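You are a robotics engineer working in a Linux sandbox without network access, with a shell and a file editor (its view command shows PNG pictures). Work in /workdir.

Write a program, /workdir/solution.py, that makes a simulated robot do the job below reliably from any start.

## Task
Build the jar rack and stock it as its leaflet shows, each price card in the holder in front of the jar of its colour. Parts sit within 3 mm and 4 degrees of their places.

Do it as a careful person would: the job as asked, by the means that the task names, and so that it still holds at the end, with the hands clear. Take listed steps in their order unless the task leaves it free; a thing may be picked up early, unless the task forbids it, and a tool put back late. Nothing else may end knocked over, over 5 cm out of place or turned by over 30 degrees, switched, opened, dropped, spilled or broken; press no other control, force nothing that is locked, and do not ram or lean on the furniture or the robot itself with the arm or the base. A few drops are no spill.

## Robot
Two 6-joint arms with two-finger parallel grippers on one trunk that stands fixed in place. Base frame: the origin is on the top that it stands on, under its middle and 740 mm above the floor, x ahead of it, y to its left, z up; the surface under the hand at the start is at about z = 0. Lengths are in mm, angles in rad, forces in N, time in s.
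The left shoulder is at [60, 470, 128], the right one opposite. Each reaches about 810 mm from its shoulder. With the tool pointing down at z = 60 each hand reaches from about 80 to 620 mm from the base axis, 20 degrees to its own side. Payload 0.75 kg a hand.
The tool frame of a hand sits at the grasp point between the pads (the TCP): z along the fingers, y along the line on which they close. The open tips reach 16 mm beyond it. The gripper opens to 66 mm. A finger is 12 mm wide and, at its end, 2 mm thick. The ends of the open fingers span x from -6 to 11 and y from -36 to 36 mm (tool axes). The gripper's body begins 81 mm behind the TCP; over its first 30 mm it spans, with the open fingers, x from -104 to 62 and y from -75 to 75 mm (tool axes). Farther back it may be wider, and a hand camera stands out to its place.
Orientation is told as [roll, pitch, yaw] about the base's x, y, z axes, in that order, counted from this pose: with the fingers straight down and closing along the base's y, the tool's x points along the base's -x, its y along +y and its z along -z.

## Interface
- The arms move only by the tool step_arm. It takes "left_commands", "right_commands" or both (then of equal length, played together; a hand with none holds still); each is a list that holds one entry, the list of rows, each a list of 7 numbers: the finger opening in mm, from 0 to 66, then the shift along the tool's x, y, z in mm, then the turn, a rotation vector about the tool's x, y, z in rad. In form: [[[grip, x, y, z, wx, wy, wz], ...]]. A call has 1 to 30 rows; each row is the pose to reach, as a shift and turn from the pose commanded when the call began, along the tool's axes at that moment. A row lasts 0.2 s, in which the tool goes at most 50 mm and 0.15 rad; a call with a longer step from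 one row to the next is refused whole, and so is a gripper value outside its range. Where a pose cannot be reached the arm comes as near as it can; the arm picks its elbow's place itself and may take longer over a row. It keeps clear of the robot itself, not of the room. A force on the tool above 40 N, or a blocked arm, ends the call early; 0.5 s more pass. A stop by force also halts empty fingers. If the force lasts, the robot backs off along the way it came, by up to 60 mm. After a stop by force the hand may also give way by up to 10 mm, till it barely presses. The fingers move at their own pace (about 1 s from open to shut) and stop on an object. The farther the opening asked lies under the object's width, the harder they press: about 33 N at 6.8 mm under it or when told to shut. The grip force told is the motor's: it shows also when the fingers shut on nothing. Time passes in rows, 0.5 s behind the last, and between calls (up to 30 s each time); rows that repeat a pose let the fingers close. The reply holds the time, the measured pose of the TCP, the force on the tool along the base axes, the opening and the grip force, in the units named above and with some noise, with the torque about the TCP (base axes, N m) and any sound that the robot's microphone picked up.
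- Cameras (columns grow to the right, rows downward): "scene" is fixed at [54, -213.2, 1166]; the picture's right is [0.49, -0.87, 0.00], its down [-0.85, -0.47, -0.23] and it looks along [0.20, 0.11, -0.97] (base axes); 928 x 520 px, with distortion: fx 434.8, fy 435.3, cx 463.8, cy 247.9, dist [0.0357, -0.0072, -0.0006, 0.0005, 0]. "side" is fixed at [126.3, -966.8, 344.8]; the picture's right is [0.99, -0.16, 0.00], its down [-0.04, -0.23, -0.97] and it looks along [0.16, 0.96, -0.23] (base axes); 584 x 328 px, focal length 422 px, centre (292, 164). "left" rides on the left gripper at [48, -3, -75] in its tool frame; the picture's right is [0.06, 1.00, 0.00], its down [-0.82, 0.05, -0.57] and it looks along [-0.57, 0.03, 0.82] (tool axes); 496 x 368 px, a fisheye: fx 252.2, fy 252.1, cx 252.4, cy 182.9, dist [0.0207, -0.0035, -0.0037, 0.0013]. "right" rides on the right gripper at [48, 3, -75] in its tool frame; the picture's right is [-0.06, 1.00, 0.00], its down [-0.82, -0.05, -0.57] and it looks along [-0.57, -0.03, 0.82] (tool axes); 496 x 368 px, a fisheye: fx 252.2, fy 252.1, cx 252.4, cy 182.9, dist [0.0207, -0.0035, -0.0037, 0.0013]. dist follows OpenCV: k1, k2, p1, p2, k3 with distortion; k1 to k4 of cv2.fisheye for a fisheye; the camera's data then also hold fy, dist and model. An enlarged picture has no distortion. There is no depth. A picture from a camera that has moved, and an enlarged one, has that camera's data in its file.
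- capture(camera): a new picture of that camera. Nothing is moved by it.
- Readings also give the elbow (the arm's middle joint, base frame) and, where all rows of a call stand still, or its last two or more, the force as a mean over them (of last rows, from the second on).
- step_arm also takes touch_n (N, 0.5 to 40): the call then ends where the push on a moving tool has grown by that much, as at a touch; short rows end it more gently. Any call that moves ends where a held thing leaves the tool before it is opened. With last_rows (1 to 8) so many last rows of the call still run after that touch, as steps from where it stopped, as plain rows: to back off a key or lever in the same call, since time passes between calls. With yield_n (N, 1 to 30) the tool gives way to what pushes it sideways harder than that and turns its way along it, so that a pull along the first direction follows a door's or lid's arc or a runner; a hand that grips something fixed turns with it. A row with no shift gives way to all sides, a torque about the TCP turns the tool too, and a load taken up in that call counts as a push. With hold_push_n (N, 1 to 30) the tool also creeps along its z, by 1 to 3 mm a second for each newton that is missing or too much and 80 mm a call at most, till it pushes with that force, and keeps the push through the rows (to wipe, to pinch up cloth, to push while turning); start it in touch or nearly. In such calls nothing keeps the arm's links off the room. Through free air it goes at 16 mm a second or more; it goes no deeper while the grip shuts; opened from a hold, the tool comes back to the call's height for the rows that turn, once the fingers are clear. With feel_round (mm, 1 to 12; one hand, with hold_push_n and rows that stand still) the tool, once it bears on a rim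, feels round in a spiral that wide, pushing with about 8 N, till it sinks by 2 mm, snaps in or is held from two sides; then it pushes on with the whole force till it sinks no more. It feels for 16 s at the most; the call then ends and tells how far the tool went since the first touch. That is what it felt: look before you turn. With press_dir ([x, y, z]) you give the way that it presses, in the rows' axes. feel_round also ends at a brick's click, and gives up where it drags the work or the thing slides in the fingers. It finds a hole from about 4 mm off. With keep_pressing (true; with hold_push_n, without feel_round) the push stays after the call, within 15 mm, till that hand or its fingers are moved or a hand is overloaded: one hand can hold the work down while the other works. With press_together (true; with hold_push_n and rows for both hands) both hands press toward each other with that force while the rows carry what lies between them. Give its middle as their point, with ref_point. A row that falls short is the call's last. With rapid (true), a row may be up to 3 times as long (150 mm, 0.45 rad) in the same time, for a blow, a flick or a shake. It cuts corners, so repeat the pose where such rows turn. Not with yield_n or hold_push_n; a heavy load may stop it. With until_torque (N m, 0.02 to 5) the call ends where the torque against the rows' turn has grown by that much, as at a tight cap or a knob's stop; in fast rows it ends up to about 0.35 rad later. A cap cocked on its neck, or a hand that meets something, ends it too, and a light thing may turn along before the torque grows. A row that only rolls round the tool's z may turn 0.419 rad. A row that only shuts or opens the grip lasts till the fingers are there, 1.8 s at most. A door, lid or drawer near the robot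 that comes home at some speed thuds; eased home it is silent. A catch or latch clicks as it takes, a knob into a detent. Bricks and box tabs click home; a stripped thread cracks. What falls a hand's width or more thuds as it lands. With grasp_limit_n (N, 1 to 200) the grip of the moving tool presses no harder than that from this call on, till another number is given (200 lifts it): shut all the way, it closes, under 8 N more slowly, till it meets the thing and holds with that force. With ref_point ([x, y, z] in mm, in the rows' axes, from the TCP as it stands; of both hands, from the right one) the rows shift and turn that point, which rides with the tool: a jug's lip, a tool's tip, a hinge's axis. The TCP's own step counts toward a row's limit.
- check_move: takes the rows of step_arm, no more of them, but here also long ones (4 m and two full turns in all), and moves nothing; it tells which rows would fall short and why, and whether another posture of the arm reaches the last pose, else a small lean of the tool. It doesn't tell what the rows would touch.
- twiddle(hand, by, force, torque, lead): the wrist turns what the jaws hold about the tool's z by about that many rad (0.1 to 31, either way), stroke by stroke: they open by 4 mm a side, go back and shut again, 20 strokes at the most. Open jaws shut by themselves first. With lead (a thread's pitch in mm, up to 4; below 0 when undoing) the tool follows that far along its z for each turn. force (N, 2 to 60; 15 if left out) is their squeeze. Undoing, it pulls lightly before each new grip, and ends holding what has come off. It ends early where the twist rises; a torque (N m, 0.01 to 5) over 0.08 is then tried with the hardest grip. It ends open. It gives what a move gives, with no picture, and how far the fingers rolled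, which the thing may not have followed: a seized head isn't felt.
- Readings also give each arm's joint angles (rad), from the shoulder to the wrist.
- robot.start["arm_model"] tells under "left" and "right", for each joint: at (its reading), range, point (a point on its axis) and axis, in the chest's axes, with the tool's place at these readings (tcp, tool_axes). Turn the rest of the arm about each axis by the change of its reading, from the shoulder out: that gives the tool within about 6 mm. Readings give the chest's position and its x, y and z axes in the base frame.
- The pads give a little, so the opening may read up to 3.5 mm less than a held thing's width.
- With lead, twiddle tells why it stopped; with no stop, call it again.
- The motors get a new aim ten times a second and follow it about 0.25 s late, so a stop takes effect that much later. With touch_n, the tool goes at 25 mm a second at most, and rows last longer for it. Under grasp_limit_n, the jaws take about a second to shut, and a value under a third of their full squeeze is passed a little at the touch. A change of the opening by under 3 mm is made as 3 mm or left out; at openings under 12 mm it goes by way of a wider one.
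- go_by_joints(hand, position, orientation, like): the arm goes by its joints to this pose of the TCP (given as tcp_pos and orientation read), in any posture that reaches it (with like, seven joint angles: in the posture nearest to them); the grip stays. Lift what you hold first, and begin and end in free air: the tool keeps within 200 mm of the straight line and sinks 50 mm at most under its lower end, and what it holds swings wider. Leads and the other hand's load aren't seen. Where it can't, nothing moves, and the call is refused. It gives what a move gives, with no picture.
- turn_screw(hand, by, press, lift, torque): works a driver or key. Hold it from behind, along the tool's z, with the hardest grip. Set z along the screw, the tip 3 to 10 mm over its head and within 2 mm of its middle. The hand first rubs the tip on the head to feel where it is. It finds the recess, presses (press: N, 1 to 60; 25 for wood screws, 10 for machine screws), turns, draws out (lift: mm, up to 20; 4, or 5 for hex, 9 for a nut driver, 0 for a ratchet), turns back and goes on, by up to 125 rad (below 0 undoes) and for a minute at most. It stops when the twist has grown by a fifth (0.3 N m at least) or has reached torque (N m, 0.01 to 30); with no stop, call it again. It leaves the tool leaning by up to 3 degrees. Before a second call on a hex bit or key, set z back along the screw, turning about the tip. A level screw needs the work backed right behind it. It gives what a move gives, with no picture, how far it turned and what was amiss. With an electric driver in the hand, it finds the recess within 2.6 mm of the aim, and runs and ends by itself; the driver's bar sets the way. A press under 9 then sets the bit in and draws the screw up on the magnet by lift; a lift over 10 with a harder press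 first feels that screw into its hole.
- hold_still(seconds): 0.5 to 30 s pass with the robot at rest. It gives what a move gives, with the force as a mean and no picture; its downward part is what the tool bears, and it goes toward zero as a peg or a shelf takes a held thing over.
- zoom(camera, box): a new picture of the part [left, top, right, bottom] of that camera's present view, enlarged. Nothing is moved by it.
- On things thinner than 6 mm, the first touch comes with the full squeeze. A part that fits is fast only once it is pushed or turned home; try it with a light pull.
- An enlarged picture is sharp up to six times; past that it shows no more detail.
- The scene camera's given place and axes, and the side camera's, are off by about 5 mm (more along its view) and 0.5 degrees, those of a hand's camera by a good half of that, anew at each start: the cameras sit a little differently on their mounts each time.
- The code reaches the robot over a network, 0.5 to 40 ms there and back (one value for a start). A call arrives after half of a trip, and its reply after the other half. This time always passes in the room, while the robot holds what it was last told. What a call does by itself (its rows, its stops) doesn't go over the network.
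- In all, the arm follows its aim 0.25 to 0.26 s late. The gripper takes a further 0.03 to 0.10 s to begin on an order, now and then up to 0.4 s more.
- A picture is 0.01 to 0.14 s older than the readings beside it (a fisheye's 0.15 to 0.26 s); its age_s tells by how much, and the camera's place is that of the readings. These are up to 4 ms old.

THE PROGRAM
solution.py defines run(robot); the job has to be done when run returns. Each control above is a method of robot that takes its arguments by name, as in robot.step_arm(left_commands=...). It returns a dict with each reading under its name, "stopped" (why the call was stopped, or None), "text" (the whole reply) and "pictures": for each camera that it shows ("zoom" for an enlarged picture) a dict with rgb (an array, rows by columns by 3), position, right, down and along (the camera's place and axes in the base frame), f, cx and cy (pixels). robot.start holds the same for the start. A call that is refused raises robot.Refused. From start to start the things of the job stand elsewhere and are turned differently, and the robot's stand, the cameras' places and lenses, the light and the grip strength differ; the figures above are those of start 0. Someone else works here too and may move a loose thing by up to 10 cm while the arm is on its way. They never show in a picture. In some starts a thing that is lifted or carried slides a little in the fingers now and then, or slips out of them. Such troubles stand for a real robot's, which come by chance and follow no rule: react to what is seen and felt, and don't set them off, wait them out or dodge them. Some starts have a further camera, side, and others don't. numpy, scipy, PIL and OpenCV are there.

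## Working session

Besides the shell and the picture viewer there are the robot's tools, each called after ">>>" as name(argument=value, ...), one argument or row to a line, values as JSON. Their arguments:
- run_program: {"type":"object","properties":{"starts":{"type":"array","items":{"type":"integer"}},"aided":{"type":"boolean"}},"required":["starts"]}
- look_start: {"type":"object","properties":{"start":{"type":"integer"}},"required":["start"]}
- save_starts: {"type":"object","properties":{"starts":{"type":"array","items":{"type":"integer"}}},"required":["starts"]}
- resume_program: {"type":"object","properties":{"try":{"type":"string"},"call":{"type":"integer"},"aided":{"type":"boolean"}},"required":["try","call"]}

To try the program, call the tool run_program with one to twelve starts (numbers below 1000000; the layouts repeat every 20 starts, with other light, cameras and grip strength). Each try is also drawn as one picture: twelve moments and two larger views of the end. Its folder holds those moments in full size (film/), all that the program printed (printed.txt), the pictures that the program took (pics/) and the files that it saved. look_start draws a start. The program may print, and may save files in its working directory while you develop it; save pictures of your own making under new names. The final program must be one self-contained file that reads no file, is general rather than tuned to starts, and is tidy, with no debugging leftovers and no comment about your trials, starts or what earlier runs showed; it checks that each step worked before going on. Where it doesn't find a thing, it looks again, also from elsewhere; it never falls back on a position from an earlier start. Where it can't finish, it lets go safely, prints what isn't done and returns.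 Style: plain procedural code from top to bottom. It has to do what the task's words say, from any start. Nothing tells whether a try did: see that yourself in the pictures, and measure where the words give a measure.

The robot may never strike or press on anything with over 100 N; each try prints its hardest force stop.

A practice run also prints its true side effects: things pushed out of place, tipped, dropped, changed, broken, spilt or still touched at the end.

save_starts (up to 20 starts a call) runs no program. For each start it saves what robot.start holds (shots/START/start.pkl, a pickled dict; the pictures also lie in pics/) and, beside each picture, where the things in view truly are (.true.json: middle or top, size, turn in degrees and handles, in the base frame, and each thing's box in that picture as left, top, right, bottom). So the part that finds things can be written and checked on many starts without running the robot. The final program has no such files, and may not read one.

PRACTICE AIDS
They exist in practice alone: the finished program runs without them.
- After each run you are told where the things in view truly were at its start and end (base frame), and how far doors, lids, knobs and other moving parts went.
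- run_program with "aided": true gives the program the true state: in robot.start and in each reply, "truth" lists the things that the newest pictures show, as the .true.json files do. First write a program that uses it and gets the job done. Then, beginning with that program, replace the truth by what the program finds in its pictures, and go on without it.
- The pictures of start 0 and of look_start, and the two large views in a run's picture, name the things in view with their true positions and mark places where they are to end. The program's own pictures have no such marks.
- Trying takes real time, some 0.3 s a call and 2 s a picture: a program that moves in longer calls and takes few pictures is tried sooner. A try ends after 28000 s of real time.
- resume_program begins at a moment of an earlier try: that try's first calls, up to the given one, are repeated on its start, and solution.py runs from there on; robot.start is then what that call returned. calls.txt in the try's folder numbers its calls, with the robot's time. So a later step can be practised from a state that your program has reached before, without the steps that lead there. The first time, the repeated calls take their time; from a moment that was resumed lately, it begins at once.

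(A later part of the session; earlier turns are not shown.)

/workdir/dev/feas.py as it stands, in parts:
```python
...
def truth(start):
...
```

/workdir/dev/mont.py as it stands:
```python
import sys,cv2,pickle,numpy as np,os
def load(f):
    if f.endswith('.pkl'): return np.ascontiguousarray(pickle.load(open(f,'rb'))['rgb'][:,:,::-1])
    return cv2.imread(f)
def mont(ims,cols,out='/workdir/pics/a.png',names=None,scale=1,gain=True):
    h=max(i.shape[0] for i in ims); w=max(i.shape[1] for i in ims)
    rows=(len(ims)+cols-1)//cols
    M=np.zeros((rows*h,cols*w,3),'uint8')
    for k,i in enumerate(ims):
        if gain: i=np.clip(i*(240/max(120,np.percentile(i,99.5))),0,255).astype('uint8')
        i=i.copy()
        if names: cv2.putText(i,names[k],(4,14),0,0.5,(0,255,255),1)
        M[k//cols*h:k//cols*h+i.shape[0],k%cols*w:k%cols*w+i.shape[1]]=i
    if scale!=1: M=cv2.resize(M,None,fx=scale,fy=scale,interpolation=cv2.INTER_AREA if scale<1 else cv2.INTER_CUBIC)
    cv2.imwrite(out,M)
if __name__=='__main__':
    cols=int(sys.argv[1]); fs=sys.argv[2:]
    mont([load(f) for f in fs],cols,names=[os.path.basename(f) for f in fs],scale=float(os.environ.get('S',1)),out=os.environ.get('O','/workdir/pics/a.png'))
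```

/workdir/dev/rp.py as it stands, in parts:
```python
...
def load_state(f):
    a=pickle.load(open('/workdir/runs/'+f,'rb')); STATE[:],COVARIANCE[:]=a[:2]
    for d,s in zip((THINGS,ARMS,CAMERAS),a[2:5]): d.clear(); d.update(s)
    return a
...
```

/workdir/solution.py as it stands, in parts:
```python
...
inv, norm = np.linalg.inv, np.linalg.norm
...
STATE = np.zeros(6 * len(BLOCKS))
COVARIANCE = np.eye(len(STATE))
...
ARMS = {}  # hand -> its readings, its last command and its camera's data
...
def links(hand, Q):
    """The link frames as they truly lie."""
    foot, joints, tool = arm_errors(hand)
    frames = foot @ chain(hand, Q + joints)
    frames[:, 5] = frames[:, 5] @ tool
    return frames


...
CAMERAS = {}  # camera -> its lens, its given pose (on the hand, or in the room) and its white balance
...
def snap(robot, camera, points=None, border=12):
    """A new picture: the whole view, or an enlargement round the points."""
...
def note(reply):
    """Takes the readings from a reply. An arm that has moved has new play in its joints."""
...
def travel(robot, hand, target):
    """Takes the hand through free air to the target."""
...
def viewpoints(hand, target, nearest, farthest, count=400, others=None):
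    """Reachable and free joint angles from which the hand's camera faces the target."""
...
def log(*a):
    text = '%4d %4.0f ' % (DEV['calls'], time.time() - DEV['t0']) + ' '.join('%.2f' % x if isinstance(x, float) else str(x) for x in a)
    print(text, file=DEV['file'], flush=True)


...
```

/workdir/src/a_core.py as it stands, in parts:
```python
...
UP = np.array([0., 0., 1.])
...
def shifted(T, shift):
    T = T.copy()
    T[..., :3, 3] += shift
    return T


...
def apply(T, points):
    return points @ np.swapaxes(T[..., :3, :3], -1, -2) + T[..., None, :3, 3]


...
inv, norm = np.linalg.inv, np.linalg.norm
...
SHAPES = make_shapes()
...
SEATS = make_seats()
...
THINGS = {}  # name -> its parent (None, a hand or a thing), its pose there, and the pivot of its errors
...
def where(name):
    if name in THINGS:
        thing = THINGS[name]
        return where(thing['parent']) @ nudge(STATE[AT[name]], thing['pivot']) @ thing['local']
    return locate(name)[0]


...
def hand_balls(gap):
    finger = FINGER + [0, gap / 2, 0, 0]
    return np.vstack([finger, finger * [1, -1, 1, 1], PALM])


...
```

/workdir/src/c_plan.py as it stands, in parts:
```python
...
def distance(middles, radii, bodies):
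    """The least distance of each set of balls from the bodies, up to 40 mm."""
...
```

```bash
cd /workdir; cat src/f_job.py src/z_dev.py; cat dev/build.py dev/lg.sh
```

```text
# ---------------------------------------------------------------- taking and seating

GRIPPED = np.array([0.004, 0.03, 0.004, 1.5, 0.3, 1.5])
SLIDING = np.array([0.005, 0.07, 0.005, 2.5, 0.1, 2.5])


def sweep(hand, poses):
    """The balls of an arm at each of the poses, as one set."""
    middles, radii = arm_balls(links(hand, solve(hand, poses)[0]), ARMS[hand]['gap'], load_of(hand))
    return middles.reshape(-1, 3), np.tile(np.maximum(radii, 7), len(middles))


def make_way(robot, hand, poses):
    """Parks the other hand if it is near where this one has to go."""
    other, (middles, radii) = OTHER[hand], sweep(hand, poses)
    if not held_by(other) and apart(middles[None], radii, *present_balls(other))[0] < 30:
        park(robot, other)


def approach(robot, hand, poses):
    make_way(robot, hand, poses)
    try:
        travel(robot, hand, poses[0])
    except Setback:
        if held_by(OTHER[hand]):
            raise
        park(robot, OTHER[hand])
        travel(robot, hand, poses[0])


def clamp(hand, name):
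    """Makes a part ride on the hand, lined up with the pads that have shut on it."""
    local = inv(where(hand)) @ where(name)
    if kind(name) == 'jar':
        across = np.cross(local[:3, 2], np.cross([0, 1, 0], local[:3, 2]))
    else:
        across = local[:3, np.abs(local[1, :3]).argmax()]
    local = nudge(np.r_[np.cross(across * np.sign(across[1]), [0, 1, 0]), 0, 0, 0]) @ local
    local[1, 3] = 0
    put(name, hand, local, GRIPPED * ([8, 1, 1, 1, 1, 1] if kind(name) in STANDS_ALONE else 1))


def close_on(robot, hand, name, hold):
    """Brings the open hand round a part, checking twice that it is still there, and shuts it."""
    grip(robot, hand, OPENING[kind(name)])
    approach(robot, hand, where(name) @ hold @ np.array([BACK_OFF, np.eye(4)]))
    for back in (45, 22):
        glide(robot, hand, where(name) @ hold @ pose((0, 0, -back)), 2, 2)
        if THINGS[carrier(name)]['parent'] is None:
            loosen(carrier(name), ON_TABLE_DRIFT * [1, 1, kind(name) != 'jar', 1, 1, 1])
        share, count = agreement(inspect(robot, name, hand, 1.0), [name])
        if share < 0.4 and count > 3:
            raise Setback('the %s is not where it was' % name)
    glide(robot, hand, where(name) @ hold @ pose((0, 0, -5)), 1.5, 2, 5)
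    glide(robot, hand, where(name) @ hold, 1.0, 3, 3)
    log('at grip', name, turn_of(inv(where(name) @ hold) @ where(hand)) / DEG, (inv(where(name) @ hold) @ where(hand))[:3, 3])  # dev
    grip(robot, hand, 0)
    if not -4 < ARMS[hand]['gap'] - WIDTH[kind(name)] < 2.5:
        gap = ARMS[hand]['gap']
        let_go(robot, hand, OPENING[kind(name)])
        raise Setback('the fingers shut to %.0f mm on the %s' % (gap, name))
    clamp(hand, name)


def let_go(robot, hand, opening):
    grip(robot, hand, opening)
    start = where(hand)
    for back in (20, 45):
        glide(robot, hand, start @ pose((0, 0, -back)), step=6)


def check_load(hand, name):
    if ARMS[hand]['gap'] < WIDTH[kind(name)] - 4:
        raise Setback('the %s has slipped out of the fingers' % name)


def take(robot, hand, name, hold):
    close_on(robot, hand, name, hold)
    start = where(hand)
    for height in (20, LIFT[kind(name)]):
        glide(robot, hand, shifted(start, UP * height), step=3 + height / 8)
    check_load(hand, name)


def pass_on(robot, giver, name, seat):
    """Passes a part from hand to hand in the air."""
    given, taker = inv(where(name)) @ where(giver), OTHER[giver]
    total, _, taken, T = plan_pass(name, giver, given[None], np.zeros(1), seat)
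    if not np.isfinite(total):
        raise Setback('no way to pass the %s to the other hand' % name)
    approach(robot, giver, (T @ given)[None])
    loosen(name, SLIDING)
    inspect(robot, name, giver, 0.8, taker)
    close_on(robot, taker, name, taken)
    let_go(robot, giver, OPENING[kind(name)])
    check_load(taker, name)


def lower(robot, hand, name, seat):
    """Lowers a hovering part into its seat. Where it bears on a rim, it is lifted and tried a
    little to the side. Returns whether it has gone home."""
    goal, k = stations(name, seat)[2] @ inv(where(name)) @ where(hand), kind(name)
    aside = np.zeros(3)

    def height():
        return (where(hand) - goal)[2, 3]

    def sink(level):
        while height() > max(level + 2, 1.2):
            before = height()
            glide(robot, hand, shifted(goal, aside + UP * max(level - 1, before - 9)), step=3, learning=0)
            log('  sink %.1f' % height(), (inv(seat) @ where(name))[:2, 3])  # dev
            if height() > before - 2:
                return height() < max(level + 3.5, 2.5)
        return True

    for rim, level in zip(RIMS[k], [below + 3 for below in RIMS[k][1:]] + [-4]):
        for attempt in range(6):
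            if attempt:
                angle = attempt * (2.4 if k in ('panel', 'card', 'jar') else np.pi)
                aside = seat[:3, :3] @ [np.cos(angle), np.sin(angle), 0] * (0.7 + 0.25 * attempt)
                glide(robot, hand, shifted(where(hand), UP * (rim + 5 - height())), step=4, learning=0)
            glide(robot, hand, shifted(goal, aside + UP * (rim + 3)), 0.6, 5 if rim == RIMS[k][0] else 2, 4)
            log('  hover %.1f' % height(), (inv(seat) @ where(name))[:2, 3])  # dev
            if sink(level) or height() < rim - 4.5:
                break
        if height() > max(level + 3.5, 2.5):
            return False
    steer(robot, hand, [ARMS[hand]['q']], 0)
    return True


def set_down(robot, hand, name, parent, local):
    """Carries a held part to a place on the base or the table, lowers it there and lets go."""
    k, helper = kind(name), OTHER[hand]

    def hand_stations():
        return stations(name, where(parent) @ local) @ inv(where(name)) @ where(hand)

    approach(robot, hand, hand_stations())
    check_load(hand, name)
    loosen(name, SLIDING)
    for station in (0, 1):
        glide(robot, hand, hand_stations()[station], 2, 2, 6)
        if parent:
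            loosen(parent, ON_TABLE_DRIFT * (1 if station == 0 else 0.2))
        way = hand_stations()
        seen = inspect(robot, name, parent, (1.2, 0.5)[station], helper, sweep(hand, np.r_[way, way[2:] @ BACK_OFF]))
        if agreement(seen, [name])[0] < 0.35:
            raise Setback('the %s is not where it should be in the hand' % name)
        if parent and agreement(seen, family(parent))[0] < 0.35:
            raise Setback('the %s is not where it was' % parent)
    home = lower(robot, hand, name, where(parent) @ local)
    if parent:
        loosen(parent, ON_TABLE_DRIFT)
    if not home:
        glide(robot, hand, hand_stations()[0], 3, 2, 5)
        raise Setback('the %s does not go into its place' % name)
    put(name, parent, local, SEATED[k] if parent else ON_TABLE * [1, 1, k != 'jar', 0.5, 0.5, 1])
    let_go(robot, hand, OPENING[k])


def deliver(robot, name, local):
    """Brings a part from wherever it is to its seat on the base, and checks that it sits there."""
    for _ in range(6):
        seat, hand = where('base') @ local, THINGS[name]['parent']
        if hand == 'base':
            break
        if hand not in SIDE:
            cost, hand, hold = plan_take(name, seat)
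            log('plan', name, cost, hand)  # dev
            if not np.isfinite(cost):
                raise Setback('the %s is out of reach' % name)
            take(robot, hand, name, hold)
        hold = inv(where(name)) @ where(hand)
        cost, turned = seat_cost(hand, name, seat, hold[None])
        if np.isfinite(cost[0]):
            set_down(robot, hand, name, 'base', inv(where('base')) @ turned[0])
            continue
        spot = plan_rest(name, hand, hold, seat) if kind(name) in STANDS_ALONE else None
        if spot is not None:
            set_down(robot, hand, name, None, spot)
        else:
            pass_on(robot, hand, name, seat)
    share, count = agreement(inspect(robot, name, 'base', 0.8), [name])
    log('seated', name, share, count, STATE[AT[name]][:3] / DEG, STATE[AT[name]][3:])  # dev
    if share < 0.4:
        raise Setback('the %s does not sit in its place' % name)


def is_there(robot, name):
    """Whether the scene camera finds nothing against the place where a thing is held to stand."""
    loosen(name, ON_TABLE_DRIFT * [1, 1, kind(name) != 'jar', 1, 1, 1])
    share, count = agreement([look_at(robot, 'scene', name)], family(name))
    return share > 0.35 or count < 8


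def review(robot, names=()):
    """Checks with the scene camera that the things on the table are in their places, and finds
    again those that have been moved."""
    shares = absorb(snap(robot, 'scene'))
    on_table = [name for name in THINGS if THINGS[name]['parent'] is None]
    seen = {name: agreement([shares], family(name)) for name in on_table}
    moved = [name for name in on_table if (name in names or seen[name][0] < 0.3 < 0.15 * seen[name][1]) and not is_there(robot, name)]
    if moved:
        log('moved', moved)  # dev
        for name in survey(robot, moved):
            print('The %s is not to be seen.' % name)


def recover(robot, name):
    """Brings the hands clear after a setback, and looks where things are now."""
    for hand in SIDE:
        if held_by(hand):
            loosen(held_by(hand), 2 * SLIDING)
    if THINGS[name]['parent'] not in SIDE:
        for hand in SIDE:
            park(robot, hand)
    review(robot, [carrier(name), 'base'])


def run(robot):
    if not resume(robot):  # dev
        begin(robot.start)
        rise(robot)
        log('missing', survey(robot, ['base', 'panel stand', 'card stand', 'sign stand', 'shelf 1', 'shelf 2'] + list(FOOTPRINT)[5:]))
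        unpin()
        for hand in SIDE:
            calibrate(robot, hand)
        read_cards(robot)
    for names, local in itertools.chain(*SEATS):
        if any(THINGS[name]['parent'] == 'base' and norm((THINGS[name]['local'] - local)[:3, 3]) < 1 for name in names):
            continue
        checkpoint(robot)  # dev
        review(robot)
        name = min((name for name in names if THINGS[name]['parent'] != 'base'),
                   key=lambda name: norm((where(name) - where('base'))[:3, 3]))
        for attempt in range(4):
            try:
                if attempt:
                    recover(robot, name)
                deliver(robot, name, local)
                break
            except Setback as setback:
                log('SETBACK', setback, traceback.extract_tb(setback.__traceback__)[-2].name)  # dev
                print('Setback: %s.' % setback)
        else:
            raise Setback('gave up')
    for hand in SIDE:
        park(robot, hand)


# ---- dev only
import time, pickle, os, traceback
np.set_printoptions(linewidth=200, suppress=True, precision=1)
DEV = dict(t0=time.time(), n=0, calls=0, file=None, pics=True, steer=[], truth=[])


def log(*a):
    text = '%4d %4.0f ' % (DEV['calls'], time.time() - DEV['t0']) + ' '.join('%.2f' % x if isinstance(x, float) else str(x) for x in a)
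    print(text, file=DEV['file'], flush=True)


def trace(view, shares):
    DEV['n'] += 1
    DEV['last'] = view
    log('   pic', DEV['n'], view['camera'], 'f%.0f' % view['f'], ' '.join('%s %.2f/%.0f' % (k.replace('stand', 'st').replace(' ', ''), *v) for k, v in shares.items() if v[1] > 3))
    if DEV['pics']:
        im = view['image'][:, :, ::-1]
        im = np.ascontiguousarray(np.clip(im * (240 / max(120, np.percentile(im, 99.5))), 0, 255).astype('uint8'))
        if 'edges' in view:
            for u, m in zip(view['edges']['uv'], view['met']):
                cv2.circle(im, np.round(u).astype(int).tolist(), 1, (0, 255, 0) if m > 0.3 else (0, 0, 255), -1)
        cv2.imwrite('v%03d.jpg' % DEV['n'], im)


def dump(names):
    pickle.dump((STATE, np.float32(COVARIANCE), THINGS, ARMS, CAMERAS, names, DEV['calls']), open('s%03d.pkl' % (DEV['n'] + 1), 'wb'))


def trace_steer(hand, Q, aims, sense=None):
    if Q is not None:
        DEV['steer'].append([hand, ARMS[hand]['q'], np.array(Q)[-2:], np.array(aims)[-1], sense, held_by(hand), DEV['calls']])
    else:
        DEV['steer'][-1] += [ARMS[hand]['q'], aims]


def trace_move(hand, reply, count):
    head = reply['text'].split('time_s')[0].strip()
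    extra = [l for l in reply['text'].split('\n') if not l.startswith(('left_', 'right_', 'time_s', 'chest')) and 'joints allow' not in l]
    if reply['stopped'] or extra:
        log('   move', hand, count, reply['stopped'], extra)


class Counted:
    def __init__(self, robot):
        self.robot, self.start, self.Refused = robot, robot.start, robot.Refused

    def __getattr__(self, key):
        def call(**kw):
            DEV['calls'] += 1
            reply = getattr(self.robot, key)(**kw)
            if reply.get('truth'):
                DEV['truth'].append((DEV['calls'], DEV['n'] + 1, reply['truth']))
            return reply
        return call


def checkpoint(robot):
    reply = note(robot.hold_still(seconds=0.5))
    pickle.dump((STATE, COVARIANCE, THINGS, ARMS, CAMERAS, DEV['calls'], DEV['n']), open('ck%04d.pkl' % DEV['calls'], 'wb'))
    log('CHECKPOINT')
    DEV['steps'] = DEV.get('steps', 0) + 1
    if DEV['steps'] > STEPS_MAX:
        raise RuntimeError('enough')


def resume(robot):
    if not RESUME:
        return False
    a, b, c, d, e, DEV['calls'], DEV['n'] = pickle.loads(RESUME)
    STATE[:], COVARIANCE[:] = a, b
    THINGS.update(c), ARMS.update(d), CAMERAS.update(e)
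    return True


STEPS_MAX = 99
RESUME = None
real_run = run


def run(robot):
    DEV['file'] = open('log.txt', 'w')
    try:
        real_run(Counted(robot))
    except Exception:
        log(traceback.format_exc())
        print(traceback.format_exc().strip().split('\n')[-1])
    pickle.dump((STATE, COVARIANCE, THINGS, ARMS, CAMERAS), open('end.pkl', 'wb'))
    pickle.dump(DEV['steer'], open('steer.pkl', 'wb'))
    pickle.dump(DEV['truth'], open('truth.pkl', 'wb'))
    log('END')
import sys,glob
s=''.join(open(f).read() for f in sorted(glob.glob('/workdir/src/[a-z]_*.py')))
import os
s=s.replace('STEPS_MAX = 99','STEPS_MAX = '+os.environ.get('N','99'))
if len(sys.argv)>1:
    import base64,zlib
    s=s.replace('RESUME = None','import base64, zlib\nRESUME = zlib.decompress(base64.b64decode(%r))'%base64.b64encode(zlib.compress(open(sys.argv[1],'rb').read())))
open('/workdir/solution.py','w').write(s)
#!/bin/bash
awk -v a=${2:-0} -v b=${3:-99999} '$1+0>=a && $1+0<=b' /workdir/runs/$1/log.txt | grep -v " pic \|CHECK" | cut -c1-130 | awk '{ $2=""; printf "%s |", $0; if ($0 ~ /seated|SETB/) print "" }' | sed 's/  */ /g; s/inspect [a-z]* [a-z0-9]* */i/g'; echo
```

```bash
cd /workdir; dev/lg.sh 020_start2 0 9999; ls runs/020_start2 | head -30; cat dev/rp.py dev/common.py dev/ed.py
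```

```text
260 plan purple card 2.31 right |266 i[0.7, 58.8] [0.8 0.6 0.6] |269 i[0.9, 65.6] [0.7 0.5 0.6] |273 at grip purple card [-0. 0. 0.] [ 0.5 -0.3 -0.6] |284 i[0.7, 155.2] [0.3 0.3 0.1] |288 i[0.8, 116.2] [0.2 0.2 0.1] |290 hover 12.9 [0.1 0.4] |291 sink 6.6 [-0.1 -0.9] |292 sink 1.6 [-0.7 -1.5] |293 sink 1.9 [-0.8 -2.1] |300 i[0.7, 100.4] [0.2 0.3 0.1] |300 seated purple card 0.73 100.40 [ 1.5 0. -0. ] [-1.3 -0.2 0.2] |
302 plan pink card 2.32 right |308 i[0.7, 97.0] [0.7 0.4 0.5] |312 i[0.8, 83.6] [0.7 0.4 0.5] |314 at grip pink card [-0.1 0.2 -0. ] [ 0.1 0.6 -0.5] |323 i[0.7, 36.6] [0.4 0.3 1. ] |326 i[0.8, 29.6] [0.2 0.3 0.4] |327 hover 13.1 [-0.3 -0.3] |328 sink 4.4 [-0.5 -0.5] |329 sink 2.1 [-0.5 -0.6] |330 sink 2.4 [-0.7 -0.8] |336 i[0.8, 44.2] [0.3 0.4 0.2] |336 seated pink card 0.76 44.20 [ 2.9 -0.2 0.2] [-0.5 -0.1 0.1] |
338 plan blue card 2.36 right |343 i[0.9, 67.8] [0.8 0.4 0.6] |345 i[0.9, 58.2] [0.9 0.4 0.6] |347 at grip blue card [0.2 0. 0.1] [-0.7 -0.7 -0.7] |356 i[0.9, 123.2] [0.2 0.4 0.1] |359 i[0.9, 117.2] [0.2 0.3 0.1] |362 hover 13.1 [0.2 0.3] |363 sink 5.2 [-0.2 -0.5] |364 sink 5.9 [ 0.9 -1.6] |367 hover 13.6 [-0.3 0.9] |368 sink 5.6 [-0.3 -0.4] |369 sink 6.3 [ 1.4 -1.4] |375 hover 13.7 [-0.6 -1.3] |376 sink 5.6 [ 0.1 -0.9] |377 sink 6.0 [ 1.3 -1.8] |382 hover 13.0 [0.7 1.1] |383 sink 6.2 [0.6 0.1] |384 sink 6.0 [ 1.4 -0.5] |390 hover 12.9 [-1.4 1. ] |391 sink 5.1 [-0.3 0.1] |392 sink 5.7 [ 0.7 -1.8] |393 SETBACK the blue card does not go into its place deliver |
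398 i[0.9, 122.2] [0.2 0.4 0.1] |401 i[0.9, 118.2] [0.2 0.4 0.1] |406 hover 14.3 [-0.5 -0.9] |407 sink 6.0 [ 0.2 -0.3] |408 sink 5.2 [ 1.2 -1. ] |409 SETBACK the blue card does not go into its place deliver |
414 i[0.9, 125.2] [0.2 0.5 0.1] |417 i[0.9, 119.2] [0.2 0.4 0.1] |422 hover 12.9 [ 0.4 -0. ] |423 sink 5.6 [0.4 0.2] |424 sink 6.2 [ 0.8 -1.2] |428 hover 13.7 [-0.6 0.3] |429 sink 5.8 [ 0.4 -0.6] |430 sink 6.5 [ 0.3 -1. ] |435 hover 13.9 [ 0.5 -1.4] |436 sink 5.7 [-0.1 -1.7] |437 sink 6.3 [ 1. -1.8] |443 hover 11.7 [0.8 1.8] |444 sink 9.5 [ 1.1 -0.8] |445 sink 5.9 [ 1.5 -0.7] |446 sink 6.5 [ 0.8 -1.6] |452 hover 14.0 [-2.8 0.1] |453 sink 9.9 [-1.1 -1.4] |454 sink 8.5 [-1. -2.3] |458 hover 13.0 [ 1.5 -1.2] |459 sink 5.9 [ 2.4 -2.2] |460 sink 6.2 [ 3.2 -2.5] |461 SETBACK the blue card does not go into its place deliver |
467 i[0.8, 139.0] [0.2 0.4 0.1] |471 i[0.8, 125.8] [0.1 0.4 0.1] |473 hover 13.8 [-0.1 -0.3] |474 sink 6.2 [-0.3 -0.6] |475 sink 7.0 [-0.1 -2. ] |481 hover 13.5 [-0.5 0.6] |482 sink 9.4 [-0.2 -0.4] |483 sink 6.8 [-0.9 -1.7] |484 sink 7.0 [-0.6 -1.1] |488 hover 13.6 [ 0.3 -1.3] |489 sink 6.2 [ 0.2 -1.1] |490 sink 7.1 [ 0. -1.5] |493 hover 13.2 [1.1 1.4] |494 sink 6.3 [0.9 0.3] |495 sink 7.3 [ 0.9 -0.3] |501 hover 12.8 [-1.1 0. ] |502 sink 10.3 [-1.2 -1.5] |503 sink 10.1 [-0.8 -1.9] |507 hover 13.9 [ 1.2 -1.4] |508 sink 6.6 [ 1.6 -1.6] |509 sink 6.9 [ 1.6 -1.7] |510 SETBACK the blue card does not go into its place deliver |
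510 Traceback (most recent call last): |File line 1623, in run |real_run(Counted(robot)) |~~~~~~~~^^^^^^^^^^^^^^^^ |File line 1535, in run |raise up') |<run_path>.Setback: up | |510 END |
calls.txt
ck0259.pkl
ck0301.pkl
ck0337.pkl
end.pkl
film
film.png
log.txt
pics
printed.txt
s085.pkl
s086.pkl
s087.pkl
s088.pkl
s089.pkl
s090.pkl
s091.pkl
s092.pkl
s093.pkl
s094.pkl
s095.pkl
s096.pkl
s097.pkl
s098.pkl
s099.pkl
s100.pkl
s101.pkl
s102.pkl
s103.pkl
s104.pkl
from common import *
def log(*a): print(*a)
def trace(*a): pass
def dump(*a): pass
def load_pic(run,i):
    f=glob.glob(f'/workdir/runs/{run}/pics/%03d_*.png'%i)[0]; p=json.load(open(f[:-3]+'json')) if os.path.exists(f[:-3]+'json') else {}
    return p,cv2.imread(f)[:,:,::-1]
def load_state(f):
    a=pickle.load(open('/workdir/runs/'+f,'rb')); STATE[:],COVARIANCE[:]=a[:2]
    for d,s in zip((THINGS,ARMS,CAMERAS),a[2:5]): d.clear(); d.update(s)
    return a
def overlay(view,z=1,crop=False):
    im=view['image'][:,:,::-1]; im=np.ascontiguousarray(np.clip(im*(240/max(120,np.percentile(im,99.5))),0,255).astype('uint8'))
    im=cv2.resize(im,None,fx=z,fy=z,interpolation=cv2.INTER_CUBIC)
    if 'edges' in view:
        U=(view['edges']['uv']+.5)*z-.5
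        for u,m in zip(U,view['met']): cv2.circle(im,np.round(u).astype(int).tolist(),1,(0,255,0) if m>0.3 else (0,0,255),-1)
        if crop and len(U):
            a=(U.min(0)-25).clip(0).astype(int); b=(U.max(0)+25).astype(int); im=im[a[1]:b[1],a[0]:b[0]]
    return im
import sys,time,glob,json,pickle,os
sys.path.insert(0,'/workdir/dev')
from mont import mont
for f in sorted(glob.glob('/workdir/src/[a-z]_*.py')): exec(compile(open(f).read(),f,'exec'))
np.set_printoptions(linewidth=200,suppress=True,precision=2)
_s=open('/workdir/dev/feas.py').read(); exec(_s[_s.index('def truth'):_s.index('if __name__')])
import glob
def rep(a,b,n=1):
    fs=[f for f in glob.glob('/workdir/src/*.py') if a in open(f).read()]
    assert len(fs)==1,(len(fs),a[:80])
    s=open(fs[0]).read(); assert n==0 or s.count(a)==n,(s.count(a),a[:80])
    open(fs[0],'w').write(s.replace(a,b))
def fun(name,new):
    """replace a top-level function"""
    import re
    for f in glob.glob('/workdir/src/[a-y]_*.py'):
        s=open(f).read(); m=re.search(r'^def %s\(.*?(?=^\S|\Z)'%name,s.replace('\n\n\n','\n\n\n'),re.S|re.M) if ('\ndef %s('%name) in s else None
        if m:
            i=s.index('\ndef %s('%name)+1; j=s.find('\n\n\n',i); j=len(s)-1 if j<0 else j
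            open(f,'w').write(s[:i]+new.strip('\n')+s[j:] if new else s[:i-2]+s[j+1:]); return
    raise KeyError(name)
```

```bash
cd /workdir; grep " pic " runs/020_start2/log.txt | awk '$1>=345 && $1<=402' | cut -c1-170; ls runs/020_start2/film; sed -n 100,112p runs/020_start2/calls.txt | cut -c1-250
```

```text
 345  475    pic 116 right f402 cardst 0.22/105 bluecard 0.90/58 greencard 0.02/28
 353  491    pic 117 right f399 base 0.76/53 panel1 0.77/55 sign 0.94/14 shelf1 0.85/133 shelf2 0.88/127 bluecard 0.75/32
 356  503    pic 118 left f819 panel1 0.72/70 sign 0.82/72 shelf1 0.56/164 pinkcard 0.94/23 bluecard 0.93/91
 358  506    pic 119 left f801 base 0.89/40 panel1 0.76/81 sign 0.88/64 shelf1 0.51/150 shelf2 0.94/39 pinkcard 0.89/28 bluecard 0.92/85
 359  507    pic 120 right f396 panel1 0.85/64 shelf1 0.87/132 shelf2 0.85/145 bluecard 0.73/32
 394  556    pic 121 scene f595 base 0.51/63 panelst 0.72/57 panel1 0.59/6 panel2 0.26/10 cardst 0.52/46 signst 0.78/24 sign 0.27/14 shelf1 0.66/95 shelf2 0.80/63 purplec
 395  557    pic 122 scene f2923 base 0.68/257 panel1 0.54/35 panel2 0.73/27 signst 0.78/92 sign 0.92/7 shelf1 0.76/244 shelf2 0.90/274 purplecard 0.67/24 pinkcard 0.81/2
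 397  560    pic 123 left f817 panel1 0.70/71 sign 0.89/70 shelf1 0.56/164 pinkcard 0.94/23 bluecard 0.93/90
 398  561    pic 124 right f392 base 0.81/55 panel1 0.50/58 sign 0.00/16 shelf1 0.81/134 shelf2 0.87/126 bluecard 0.78/32
 400  563    pic 125 left f790 base 0.91/39 panel1 0.75/87 sign 0.90/59 shelf1 0.50/142 shelf2 0.92/47 pinkcard 0.91/27 bluecard 0.92/86
 401  564    pic 126 right f394 panel1 0.52/63 shelf1 0.74/140 shelf2 0.84/141 bluecard 0.74/32
00_0s.png
01_31s.png
02_76s.png
03_105s.png
04_136s.png
05_203s.png
06_257s.png
07_358s.png
08_436s.png
09_501s.png
10_649s.png
11_701s.png
100 180.3 s step_arm
101 180.3 s zoom
102 180.5 s zoom
103 180.5 s zoom
104 182.1 s step_arm
105 182.2 s zoom
106 182.3 s zoom
107 182.4 s zoom
108 183.9 s step_arm
109 184.9 s step_arm
110 186.0 s step_arm
111 187.3 s step_arm
112 188.8 s step_arm
```

View /workdir/runs/020_start2/film.png

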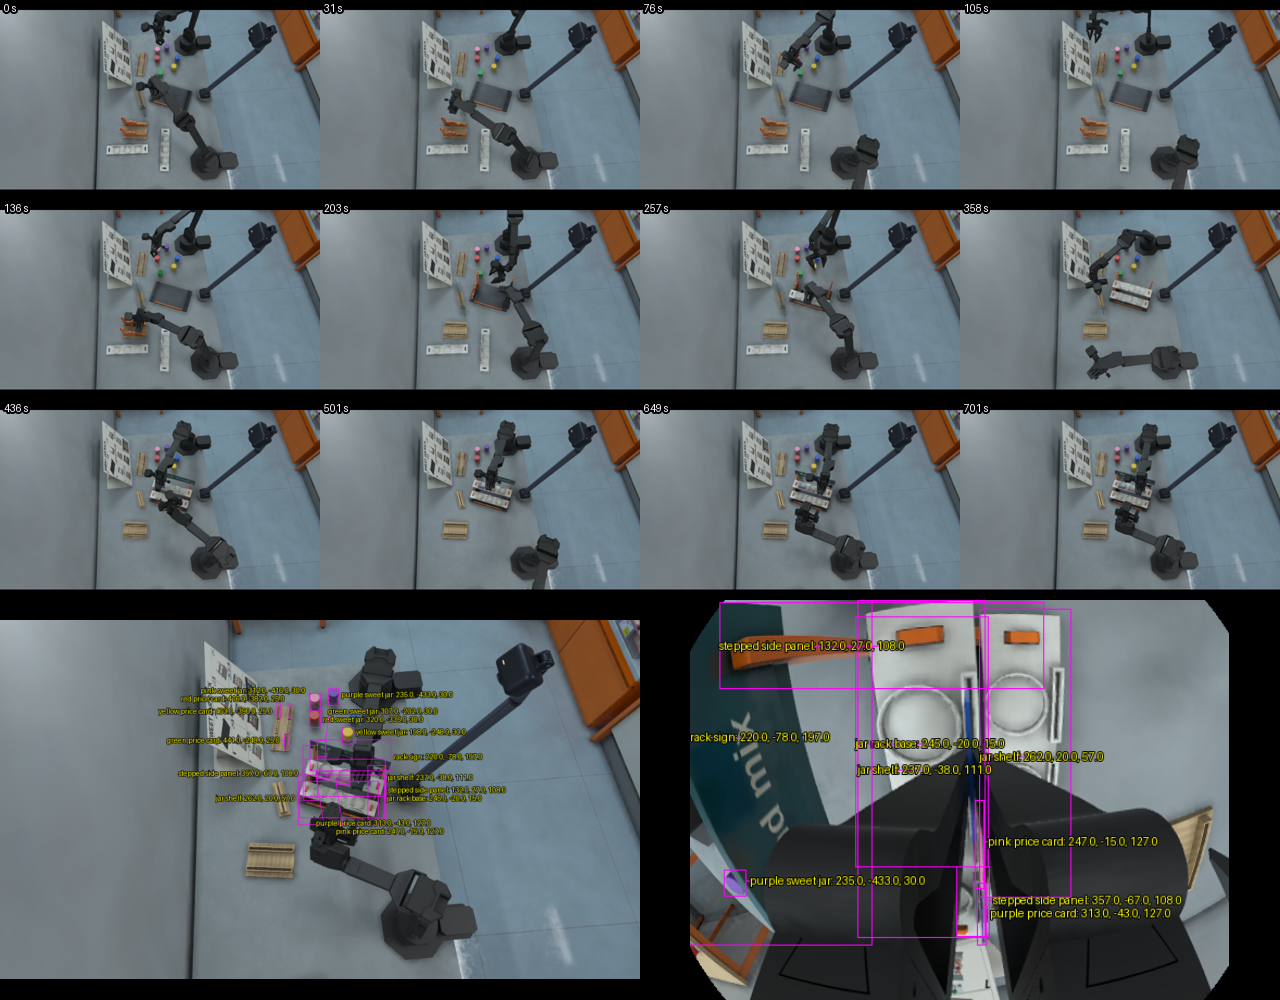

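```bash
cd /workdir; S=1.3 python3 dev/mont.py 2 runs/020_start2/v119.jpg runs/020_start2/v120.jpg runs/020_start2/v125.jpg runs/020_start2/v118.jpg; python3 - <<'E'
import sys; sys.path.insert(0,'/workdir/dev')
from rp import *
load_state('020_start2/s120.pkl')
H=where('right'); C=where('blue card'); B=where('base')
print('hold',inv(C)@H)
seat=B@SEATS[4][2][1]
goal=seat@inv(C)@H
print(inv(B)@goal)
b=hand_balls(1.6)
for dz in (0,3,6,9):
  P=apply(shifted(goal,UP*dz),b[:,:3])
  for n in THINGS:
    if n=='blue card': continue
    d=[distance(P[i:i+1][None],b[i:i+1,3],[(SHAPES[n],where(n))])[0] for i in range(len(b))]
    if min(d)<8: print(dz,n,min(d),b[np.argmin(d)])
t=pickle.load(open('runs/020_start2/truth.pkl','rb'))
print(t[-1][2])
E
```

```text
hold [[ 1.    0.   -0.01 -1.66]
 [ 0.   -1.    0.    0.17]
 [-0.01 -0.   -1.   37.38]
 [ 0.    0.    0.    1.  ]]
[[  1.     0.    -0.01  70.34]
 [  0.    -1.     0.    -4.03]
 [ -0.01  -0.    -1.   146.48]
 [  0.     0.     0.     1.  ]]
0 sign 3.3633348616603307 [ 15. -70. -86.   5.]
3 sign 6.271762490914874 [ 15. -70. -86.   5.]
[{'name': 'jar rack base', 'centre': [245.0, -20.0, 15.0], 'size': [290.0, 170.0, 30.0], 'yaw': 157.0, 'tilt': 0, 'foot_top_z': [0.0, 30.0]}, {'name': 'stepped side panel', 'centre': [132.0, 27.0, 108.0], 'size': [8.0, 150.0, 187.0], 'yaw': 157.0, 'tilt': 0, 'foot_top_z': [14.0, 201.0]}, {'name': 'stepped side panel', 'centre': [357.0, -67.0, 108.0], 'size': [8.0, 150.0, 187.0], 'yaw': 157.0, 'tilt': 0, 'foot_top_z': [14.0, 201.0]}, {'name': 'jar shelf', 'centre': [262.0, 20.0, 57.0], 'size': [280.0, 58.0, 18.0], 'yaw': 157.0, 'tilt': 0, 'foot_top_z': [48.0, 66.0]}, {'name': 'jar shelf', 'centre': [237.0, -38.0, 111.0], 'size': [280.0, 58.0, 18.0], 'yaw': 157.0, 'tilt': 0, 'foot_top_z': [102.0, 120.0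]}, {'name': 'rack sign', 'centre': [220.0, -78.0, 197.0], 'size': [280.0, 4.0, 55.0], 'yaw': 157.0, 'tilt': 0, 'foot_top_z': [169.0, 224.0]}, {'name': 'red sweet jar', 'centre': [320.0, -335.0, 30.0], 'size': [41.0, 41.0, 60.0], 'yaw': -95.0, 'tilt': 0, 'foot_top_z': [0.0, 60.0]}, {'name': 'red price card', 'centre': [416.0, -382.0, 25.0], 'size': [50.0, 2.0, 34.0], 'yaw': -99.0, 'tilt': 4, 'foot_top_z': [8.0, 42.0]}, {'name': 'yellow sweet jar', 'centre': [198.0, -248.0, 30.0], 'size': [41.0, 41.0, 60.0], 'yaw': -125.0, 'tilt': 0, 'foot_top_z': [0.0, 60.0]}, {'name': 'yellow price card', 'centre': [463.0, -390.0, 25.0], 'size': [50.0, 2.0, 34.0], 'yaw': -99.0, 'tilt': 8, 'foot_top_z': [8.0, 42.0]}, {'name': 'green sweet jar', 'centre': [307.0, -202.0, 30.0], 'size': [41.0, 41.0, 60.0], 'yaw': -110.0, 'tilt': 0, 'foot_top_z': [0.0, 60.0]}, {'name': 'green price card', 'centre': [441.0, -249.0, 25.0], 'size': [50.0, 2.0, 34.0], 'yaw': -99.0, 'tilt': 8, 'foot_top_z': [8.0, 42.0]}, {'name': 'purple sweet jar', 'centre': [235.0, -433.0, 30.0], 'size': [41.0, 41.0, 60.0], 'yaw': -71.0, 'tilt': 0, 'foot_top_z': [0.0, 60.0]}, {'name': 'purple price card', 'centre': [313.0, -43.0, 127.0], 'size': [50.0, 2.0, 34.0], 'yaw': 157.0, 'tilt': 3, 'foot_top_z': [110.0, 144.0]}, {'name': 'pink sweet jar', 'centre': [312.0, -416.0, 30.0], 'size': [41.0, 41.0, 60.0], 'yaw': -145.0, 'tilt': 0, 'foot_top_z': [0.0, 60.0]}, {'name': 'pink price card', 'centre': [247.0, -15.0, 127.0], 'size': [50.0, 2.0, 34.0], 'yaw': 157.0, 'tilt': 4, 'foot_top_z': [110.0, 144.0]}]
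```

View /workdir/pics/a.png

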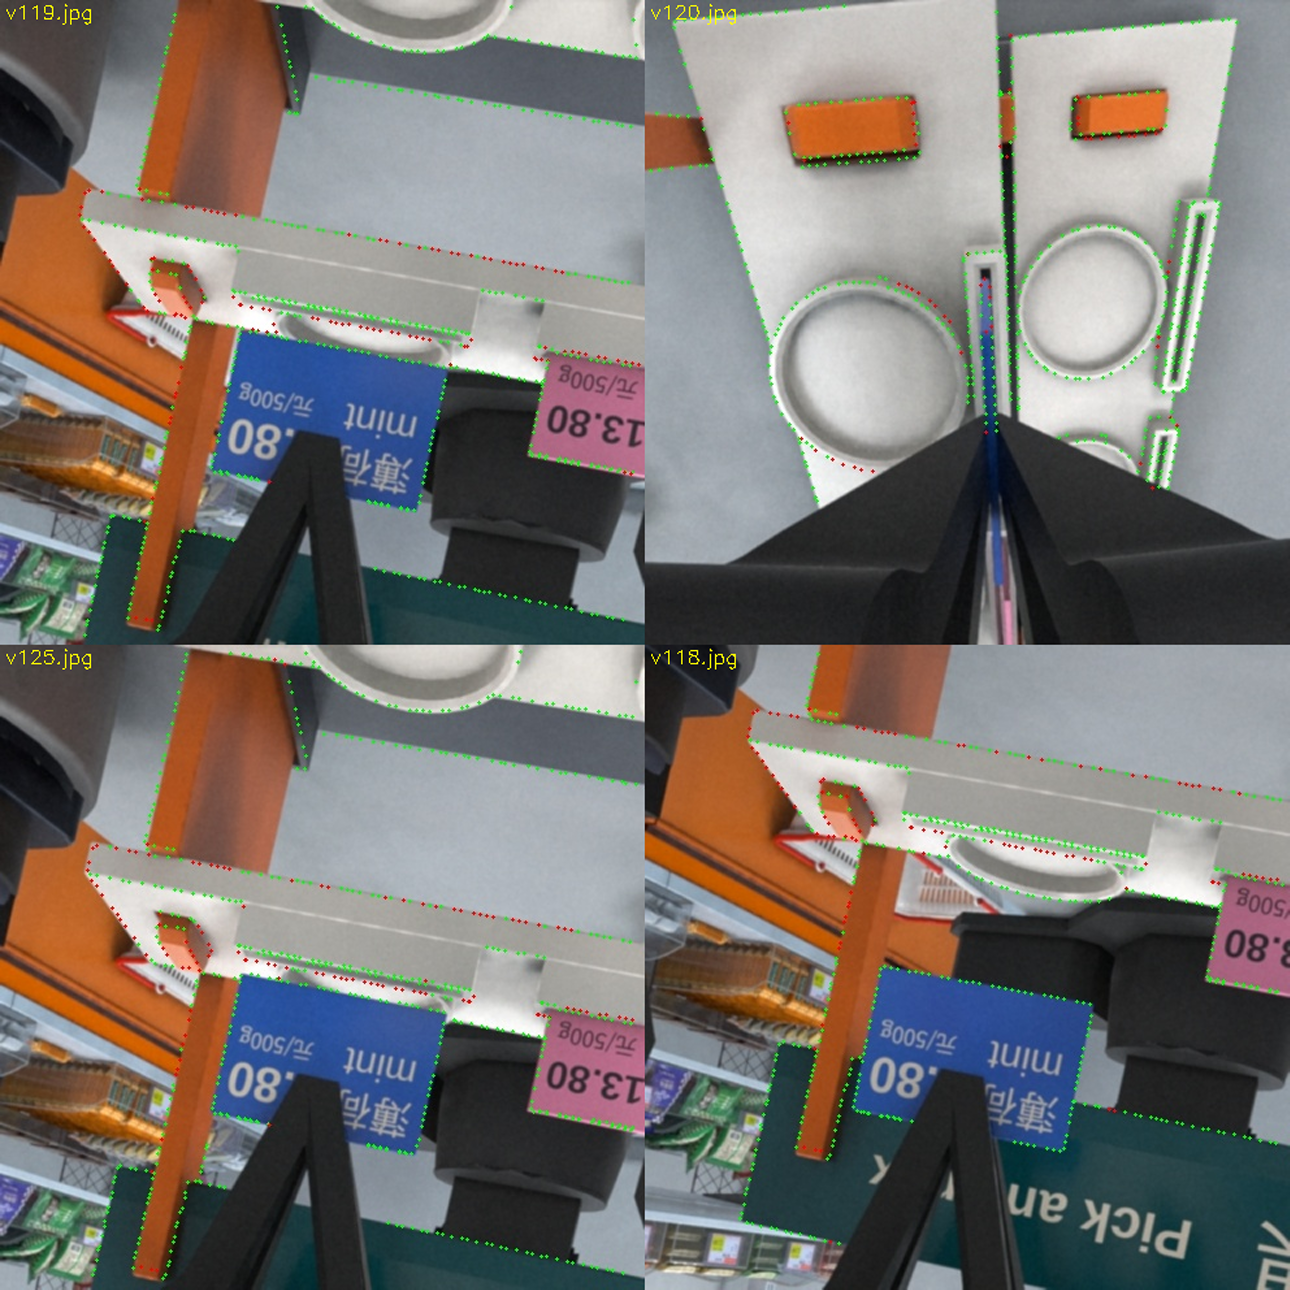

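```bash
cd /workdir; cat > dev/probe.py <<'E'
import sys,glob,base64,zlib,pickle
# usage: probe.py state.pkl body.py  -> solution.py
s=''.join(open(f).read() for f in sorted(glob.glob('/workdir/src/[a-z]_*.py')))
a=pickle.load(open(sys.argv[1],'rb'))[:5]
s+='\nimport base64,zlib\nPST=pickle.loads(zlib.decompress(base64.b64decode(%r)))\n'%base64.b64encode(zlib.compress(pickle.dumps(a)))
s+='''
def real_run(robot):
    STATE[:], COVARIANCE[:] = PST[:2]
    THINGS.update(PST[2]), ARMS.update(PST[3]), CAMERAS.update(PST[4])
    note(robot.start)
'''+''.join('    '+l for l in open(sys.argv[2]))
open('/workdir/solution.py','w').write(s)
E
cat > /tmp/b.py <<'E'
def save(n,v): cv2.imwrite(n+'.png',np.clip(v['image'][:,:,::-1]*1.3,0,255).astype('uint8'))
save('p0',snap(robot,'left'))
save('p1',snap(robot,'right'))
B=where('base')
tgt=apply(B,np.array([[70,55,225.]]))[0]
Q=viewpoints('left',tgt,150,300,20000)
Q=np.vstack([viewpoints('left',tgt,150,300,3000) for _ in range(30)])
S=apply(inv(B),(links('left',Q)[:,5]@CAMERAS['left']['mount'])[:,:3,3])
for i,w in enumerate(([260,40,240],[-200,20,260])):
    k=norm((S-w)*[0.5,1,2],axis=1).argmin(); log(S[k])
    travel(robot,'left',links('left',Q[k])[0,5])
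    save('q%d'%i,snap(robot,'left'))
    save('r%d'%i,snap(robot,'left',tgt+np.array([[60,60,60],[-60,-60,-110]])))
E
python3 dev/probe.py runs/020_start2/s120.pkl /tmp/b.py; sed -n 358,366p runs/020_start2/calls.txt
```

```text
358 540.4 s zoom
359 540.5 s zoom
360 541.7 s step_arm
361 542.6 s step_arm
362 543.5 s step_arm
363 545.0 s step_arm
364 546.6 s step_arm
365 547.9 s step_arm
366 549.0 s step_arm
```

>>> resume_program(
  try="020_start2",
  call=364,
)

```text
start 2: the program ran to its end; ended at 566 s after 10 calls; force stops 0; side effects: jr card blue is still touched; jr sign is still touched; picture: runs/021_start2/film.png
truly, at the start (base frame, mm): jar rack base middle [245.0, -20.0, 15.0], turned 157.0 degrees; stepped side panel middle [526.0, 247.0, 104.0], turned -97.0 degrees; stepped side panel middle [517.0, 178.0, 104.0], turned -97.0 degrees; jar shelf middle [326.0, 360.0, 9.0], turned 83.0 degrees; jar shelf middle [581.0, 339.0, 9.0], turned -3.0 degrees; rack sign middle [472.0, -17.0, 36.0], turned -80.0 degrees; red sweet jar middle [320.0, -335.0, 30.0], turned -95.0 degrees; red price card middle [419.0, -382.0, 25.0], turned -100.0 degrees; yellow sweet jar middle [198.0, -248.0, 30.0], turned -125.0 degrees; yellow price card middle [461.0, -389.0, 25.0], turned -100.0 degrees; green sweet jar middle [307.0, -202.0, 30.0], turned -110.0 degrees; green price card middle [442.0, -248.0, 25.0], turned -100.0 degrees; purple sweet jar middle [235.0, -433.0, 30.0], turned -71.0 degrees; purple price card middle [473.0, -322.0, 25.0], turned -100.0 degrees; pink sweet jar middle [312.0, -416.0, 30.0], turned -145.0 degrees; pink price card middle [430.0, -315.0, 25.0], turned -100.0 degrees
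truly, at the end (base frame, mm): jar rack base middle [245.0, -20.0, 15.0], turned 157.0 degrees; stepped side panel middle [132.0, 27.0, 107.0], turned 157.0 degrees; stepped side panel middle [357.0, -67.0, 108.0], turned 157.0 degrees; jar shelf middle [261.0, 20.0, 57.0], turned 157.0 degrees; jar shelf middle [237.0, -38.0, 111.0], turned 157.0 degrees; rack sign middle [219.0, -78.0, 196.0], turned 157.0 degrees; red sweet jar middle [320.0, -335.0, 30.0], turned -95.0 degrees; red price card middle [415.0, -382.0, 25.0], turned -99.0 degrees; yellow sweet jar middle [198.0, -248.0, 30.0], turned -125.0 degrees; yellow price card middle [463.0, -390.0, 25.0], turned -99.0 degrees; green sweet jar middle [307.0, -202.0, 30.0], turned -110.0 degrees; green price card middle [439.0, -248.0, 25.0], turned -99.0 degrees; purple sweet jar middle [235.0, -433.0, 30.0], turned -71.0 degrees; purple price card middle [313.0, -43.0, 127.0], turned 157.0 degrees; pink sweet jar middle [312.0, -416.0, 30.0], turned -145.0 degrees; pink price card middle [247.0, -16.0, 127.0], turned 157.0 degrees
```

```bash
cd /workdir/runs/021_start2; cat log.txt | tail -5; S=1.0 python3 ../../dev/mont.py 3 p0.png p1.png q0.png r0.png q1.png r1.png
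```

```text
   2  146 [257.2 -95.3 265.2]
   6  162 [ -68.3 -176.3  274. ]
  10  178 END
```

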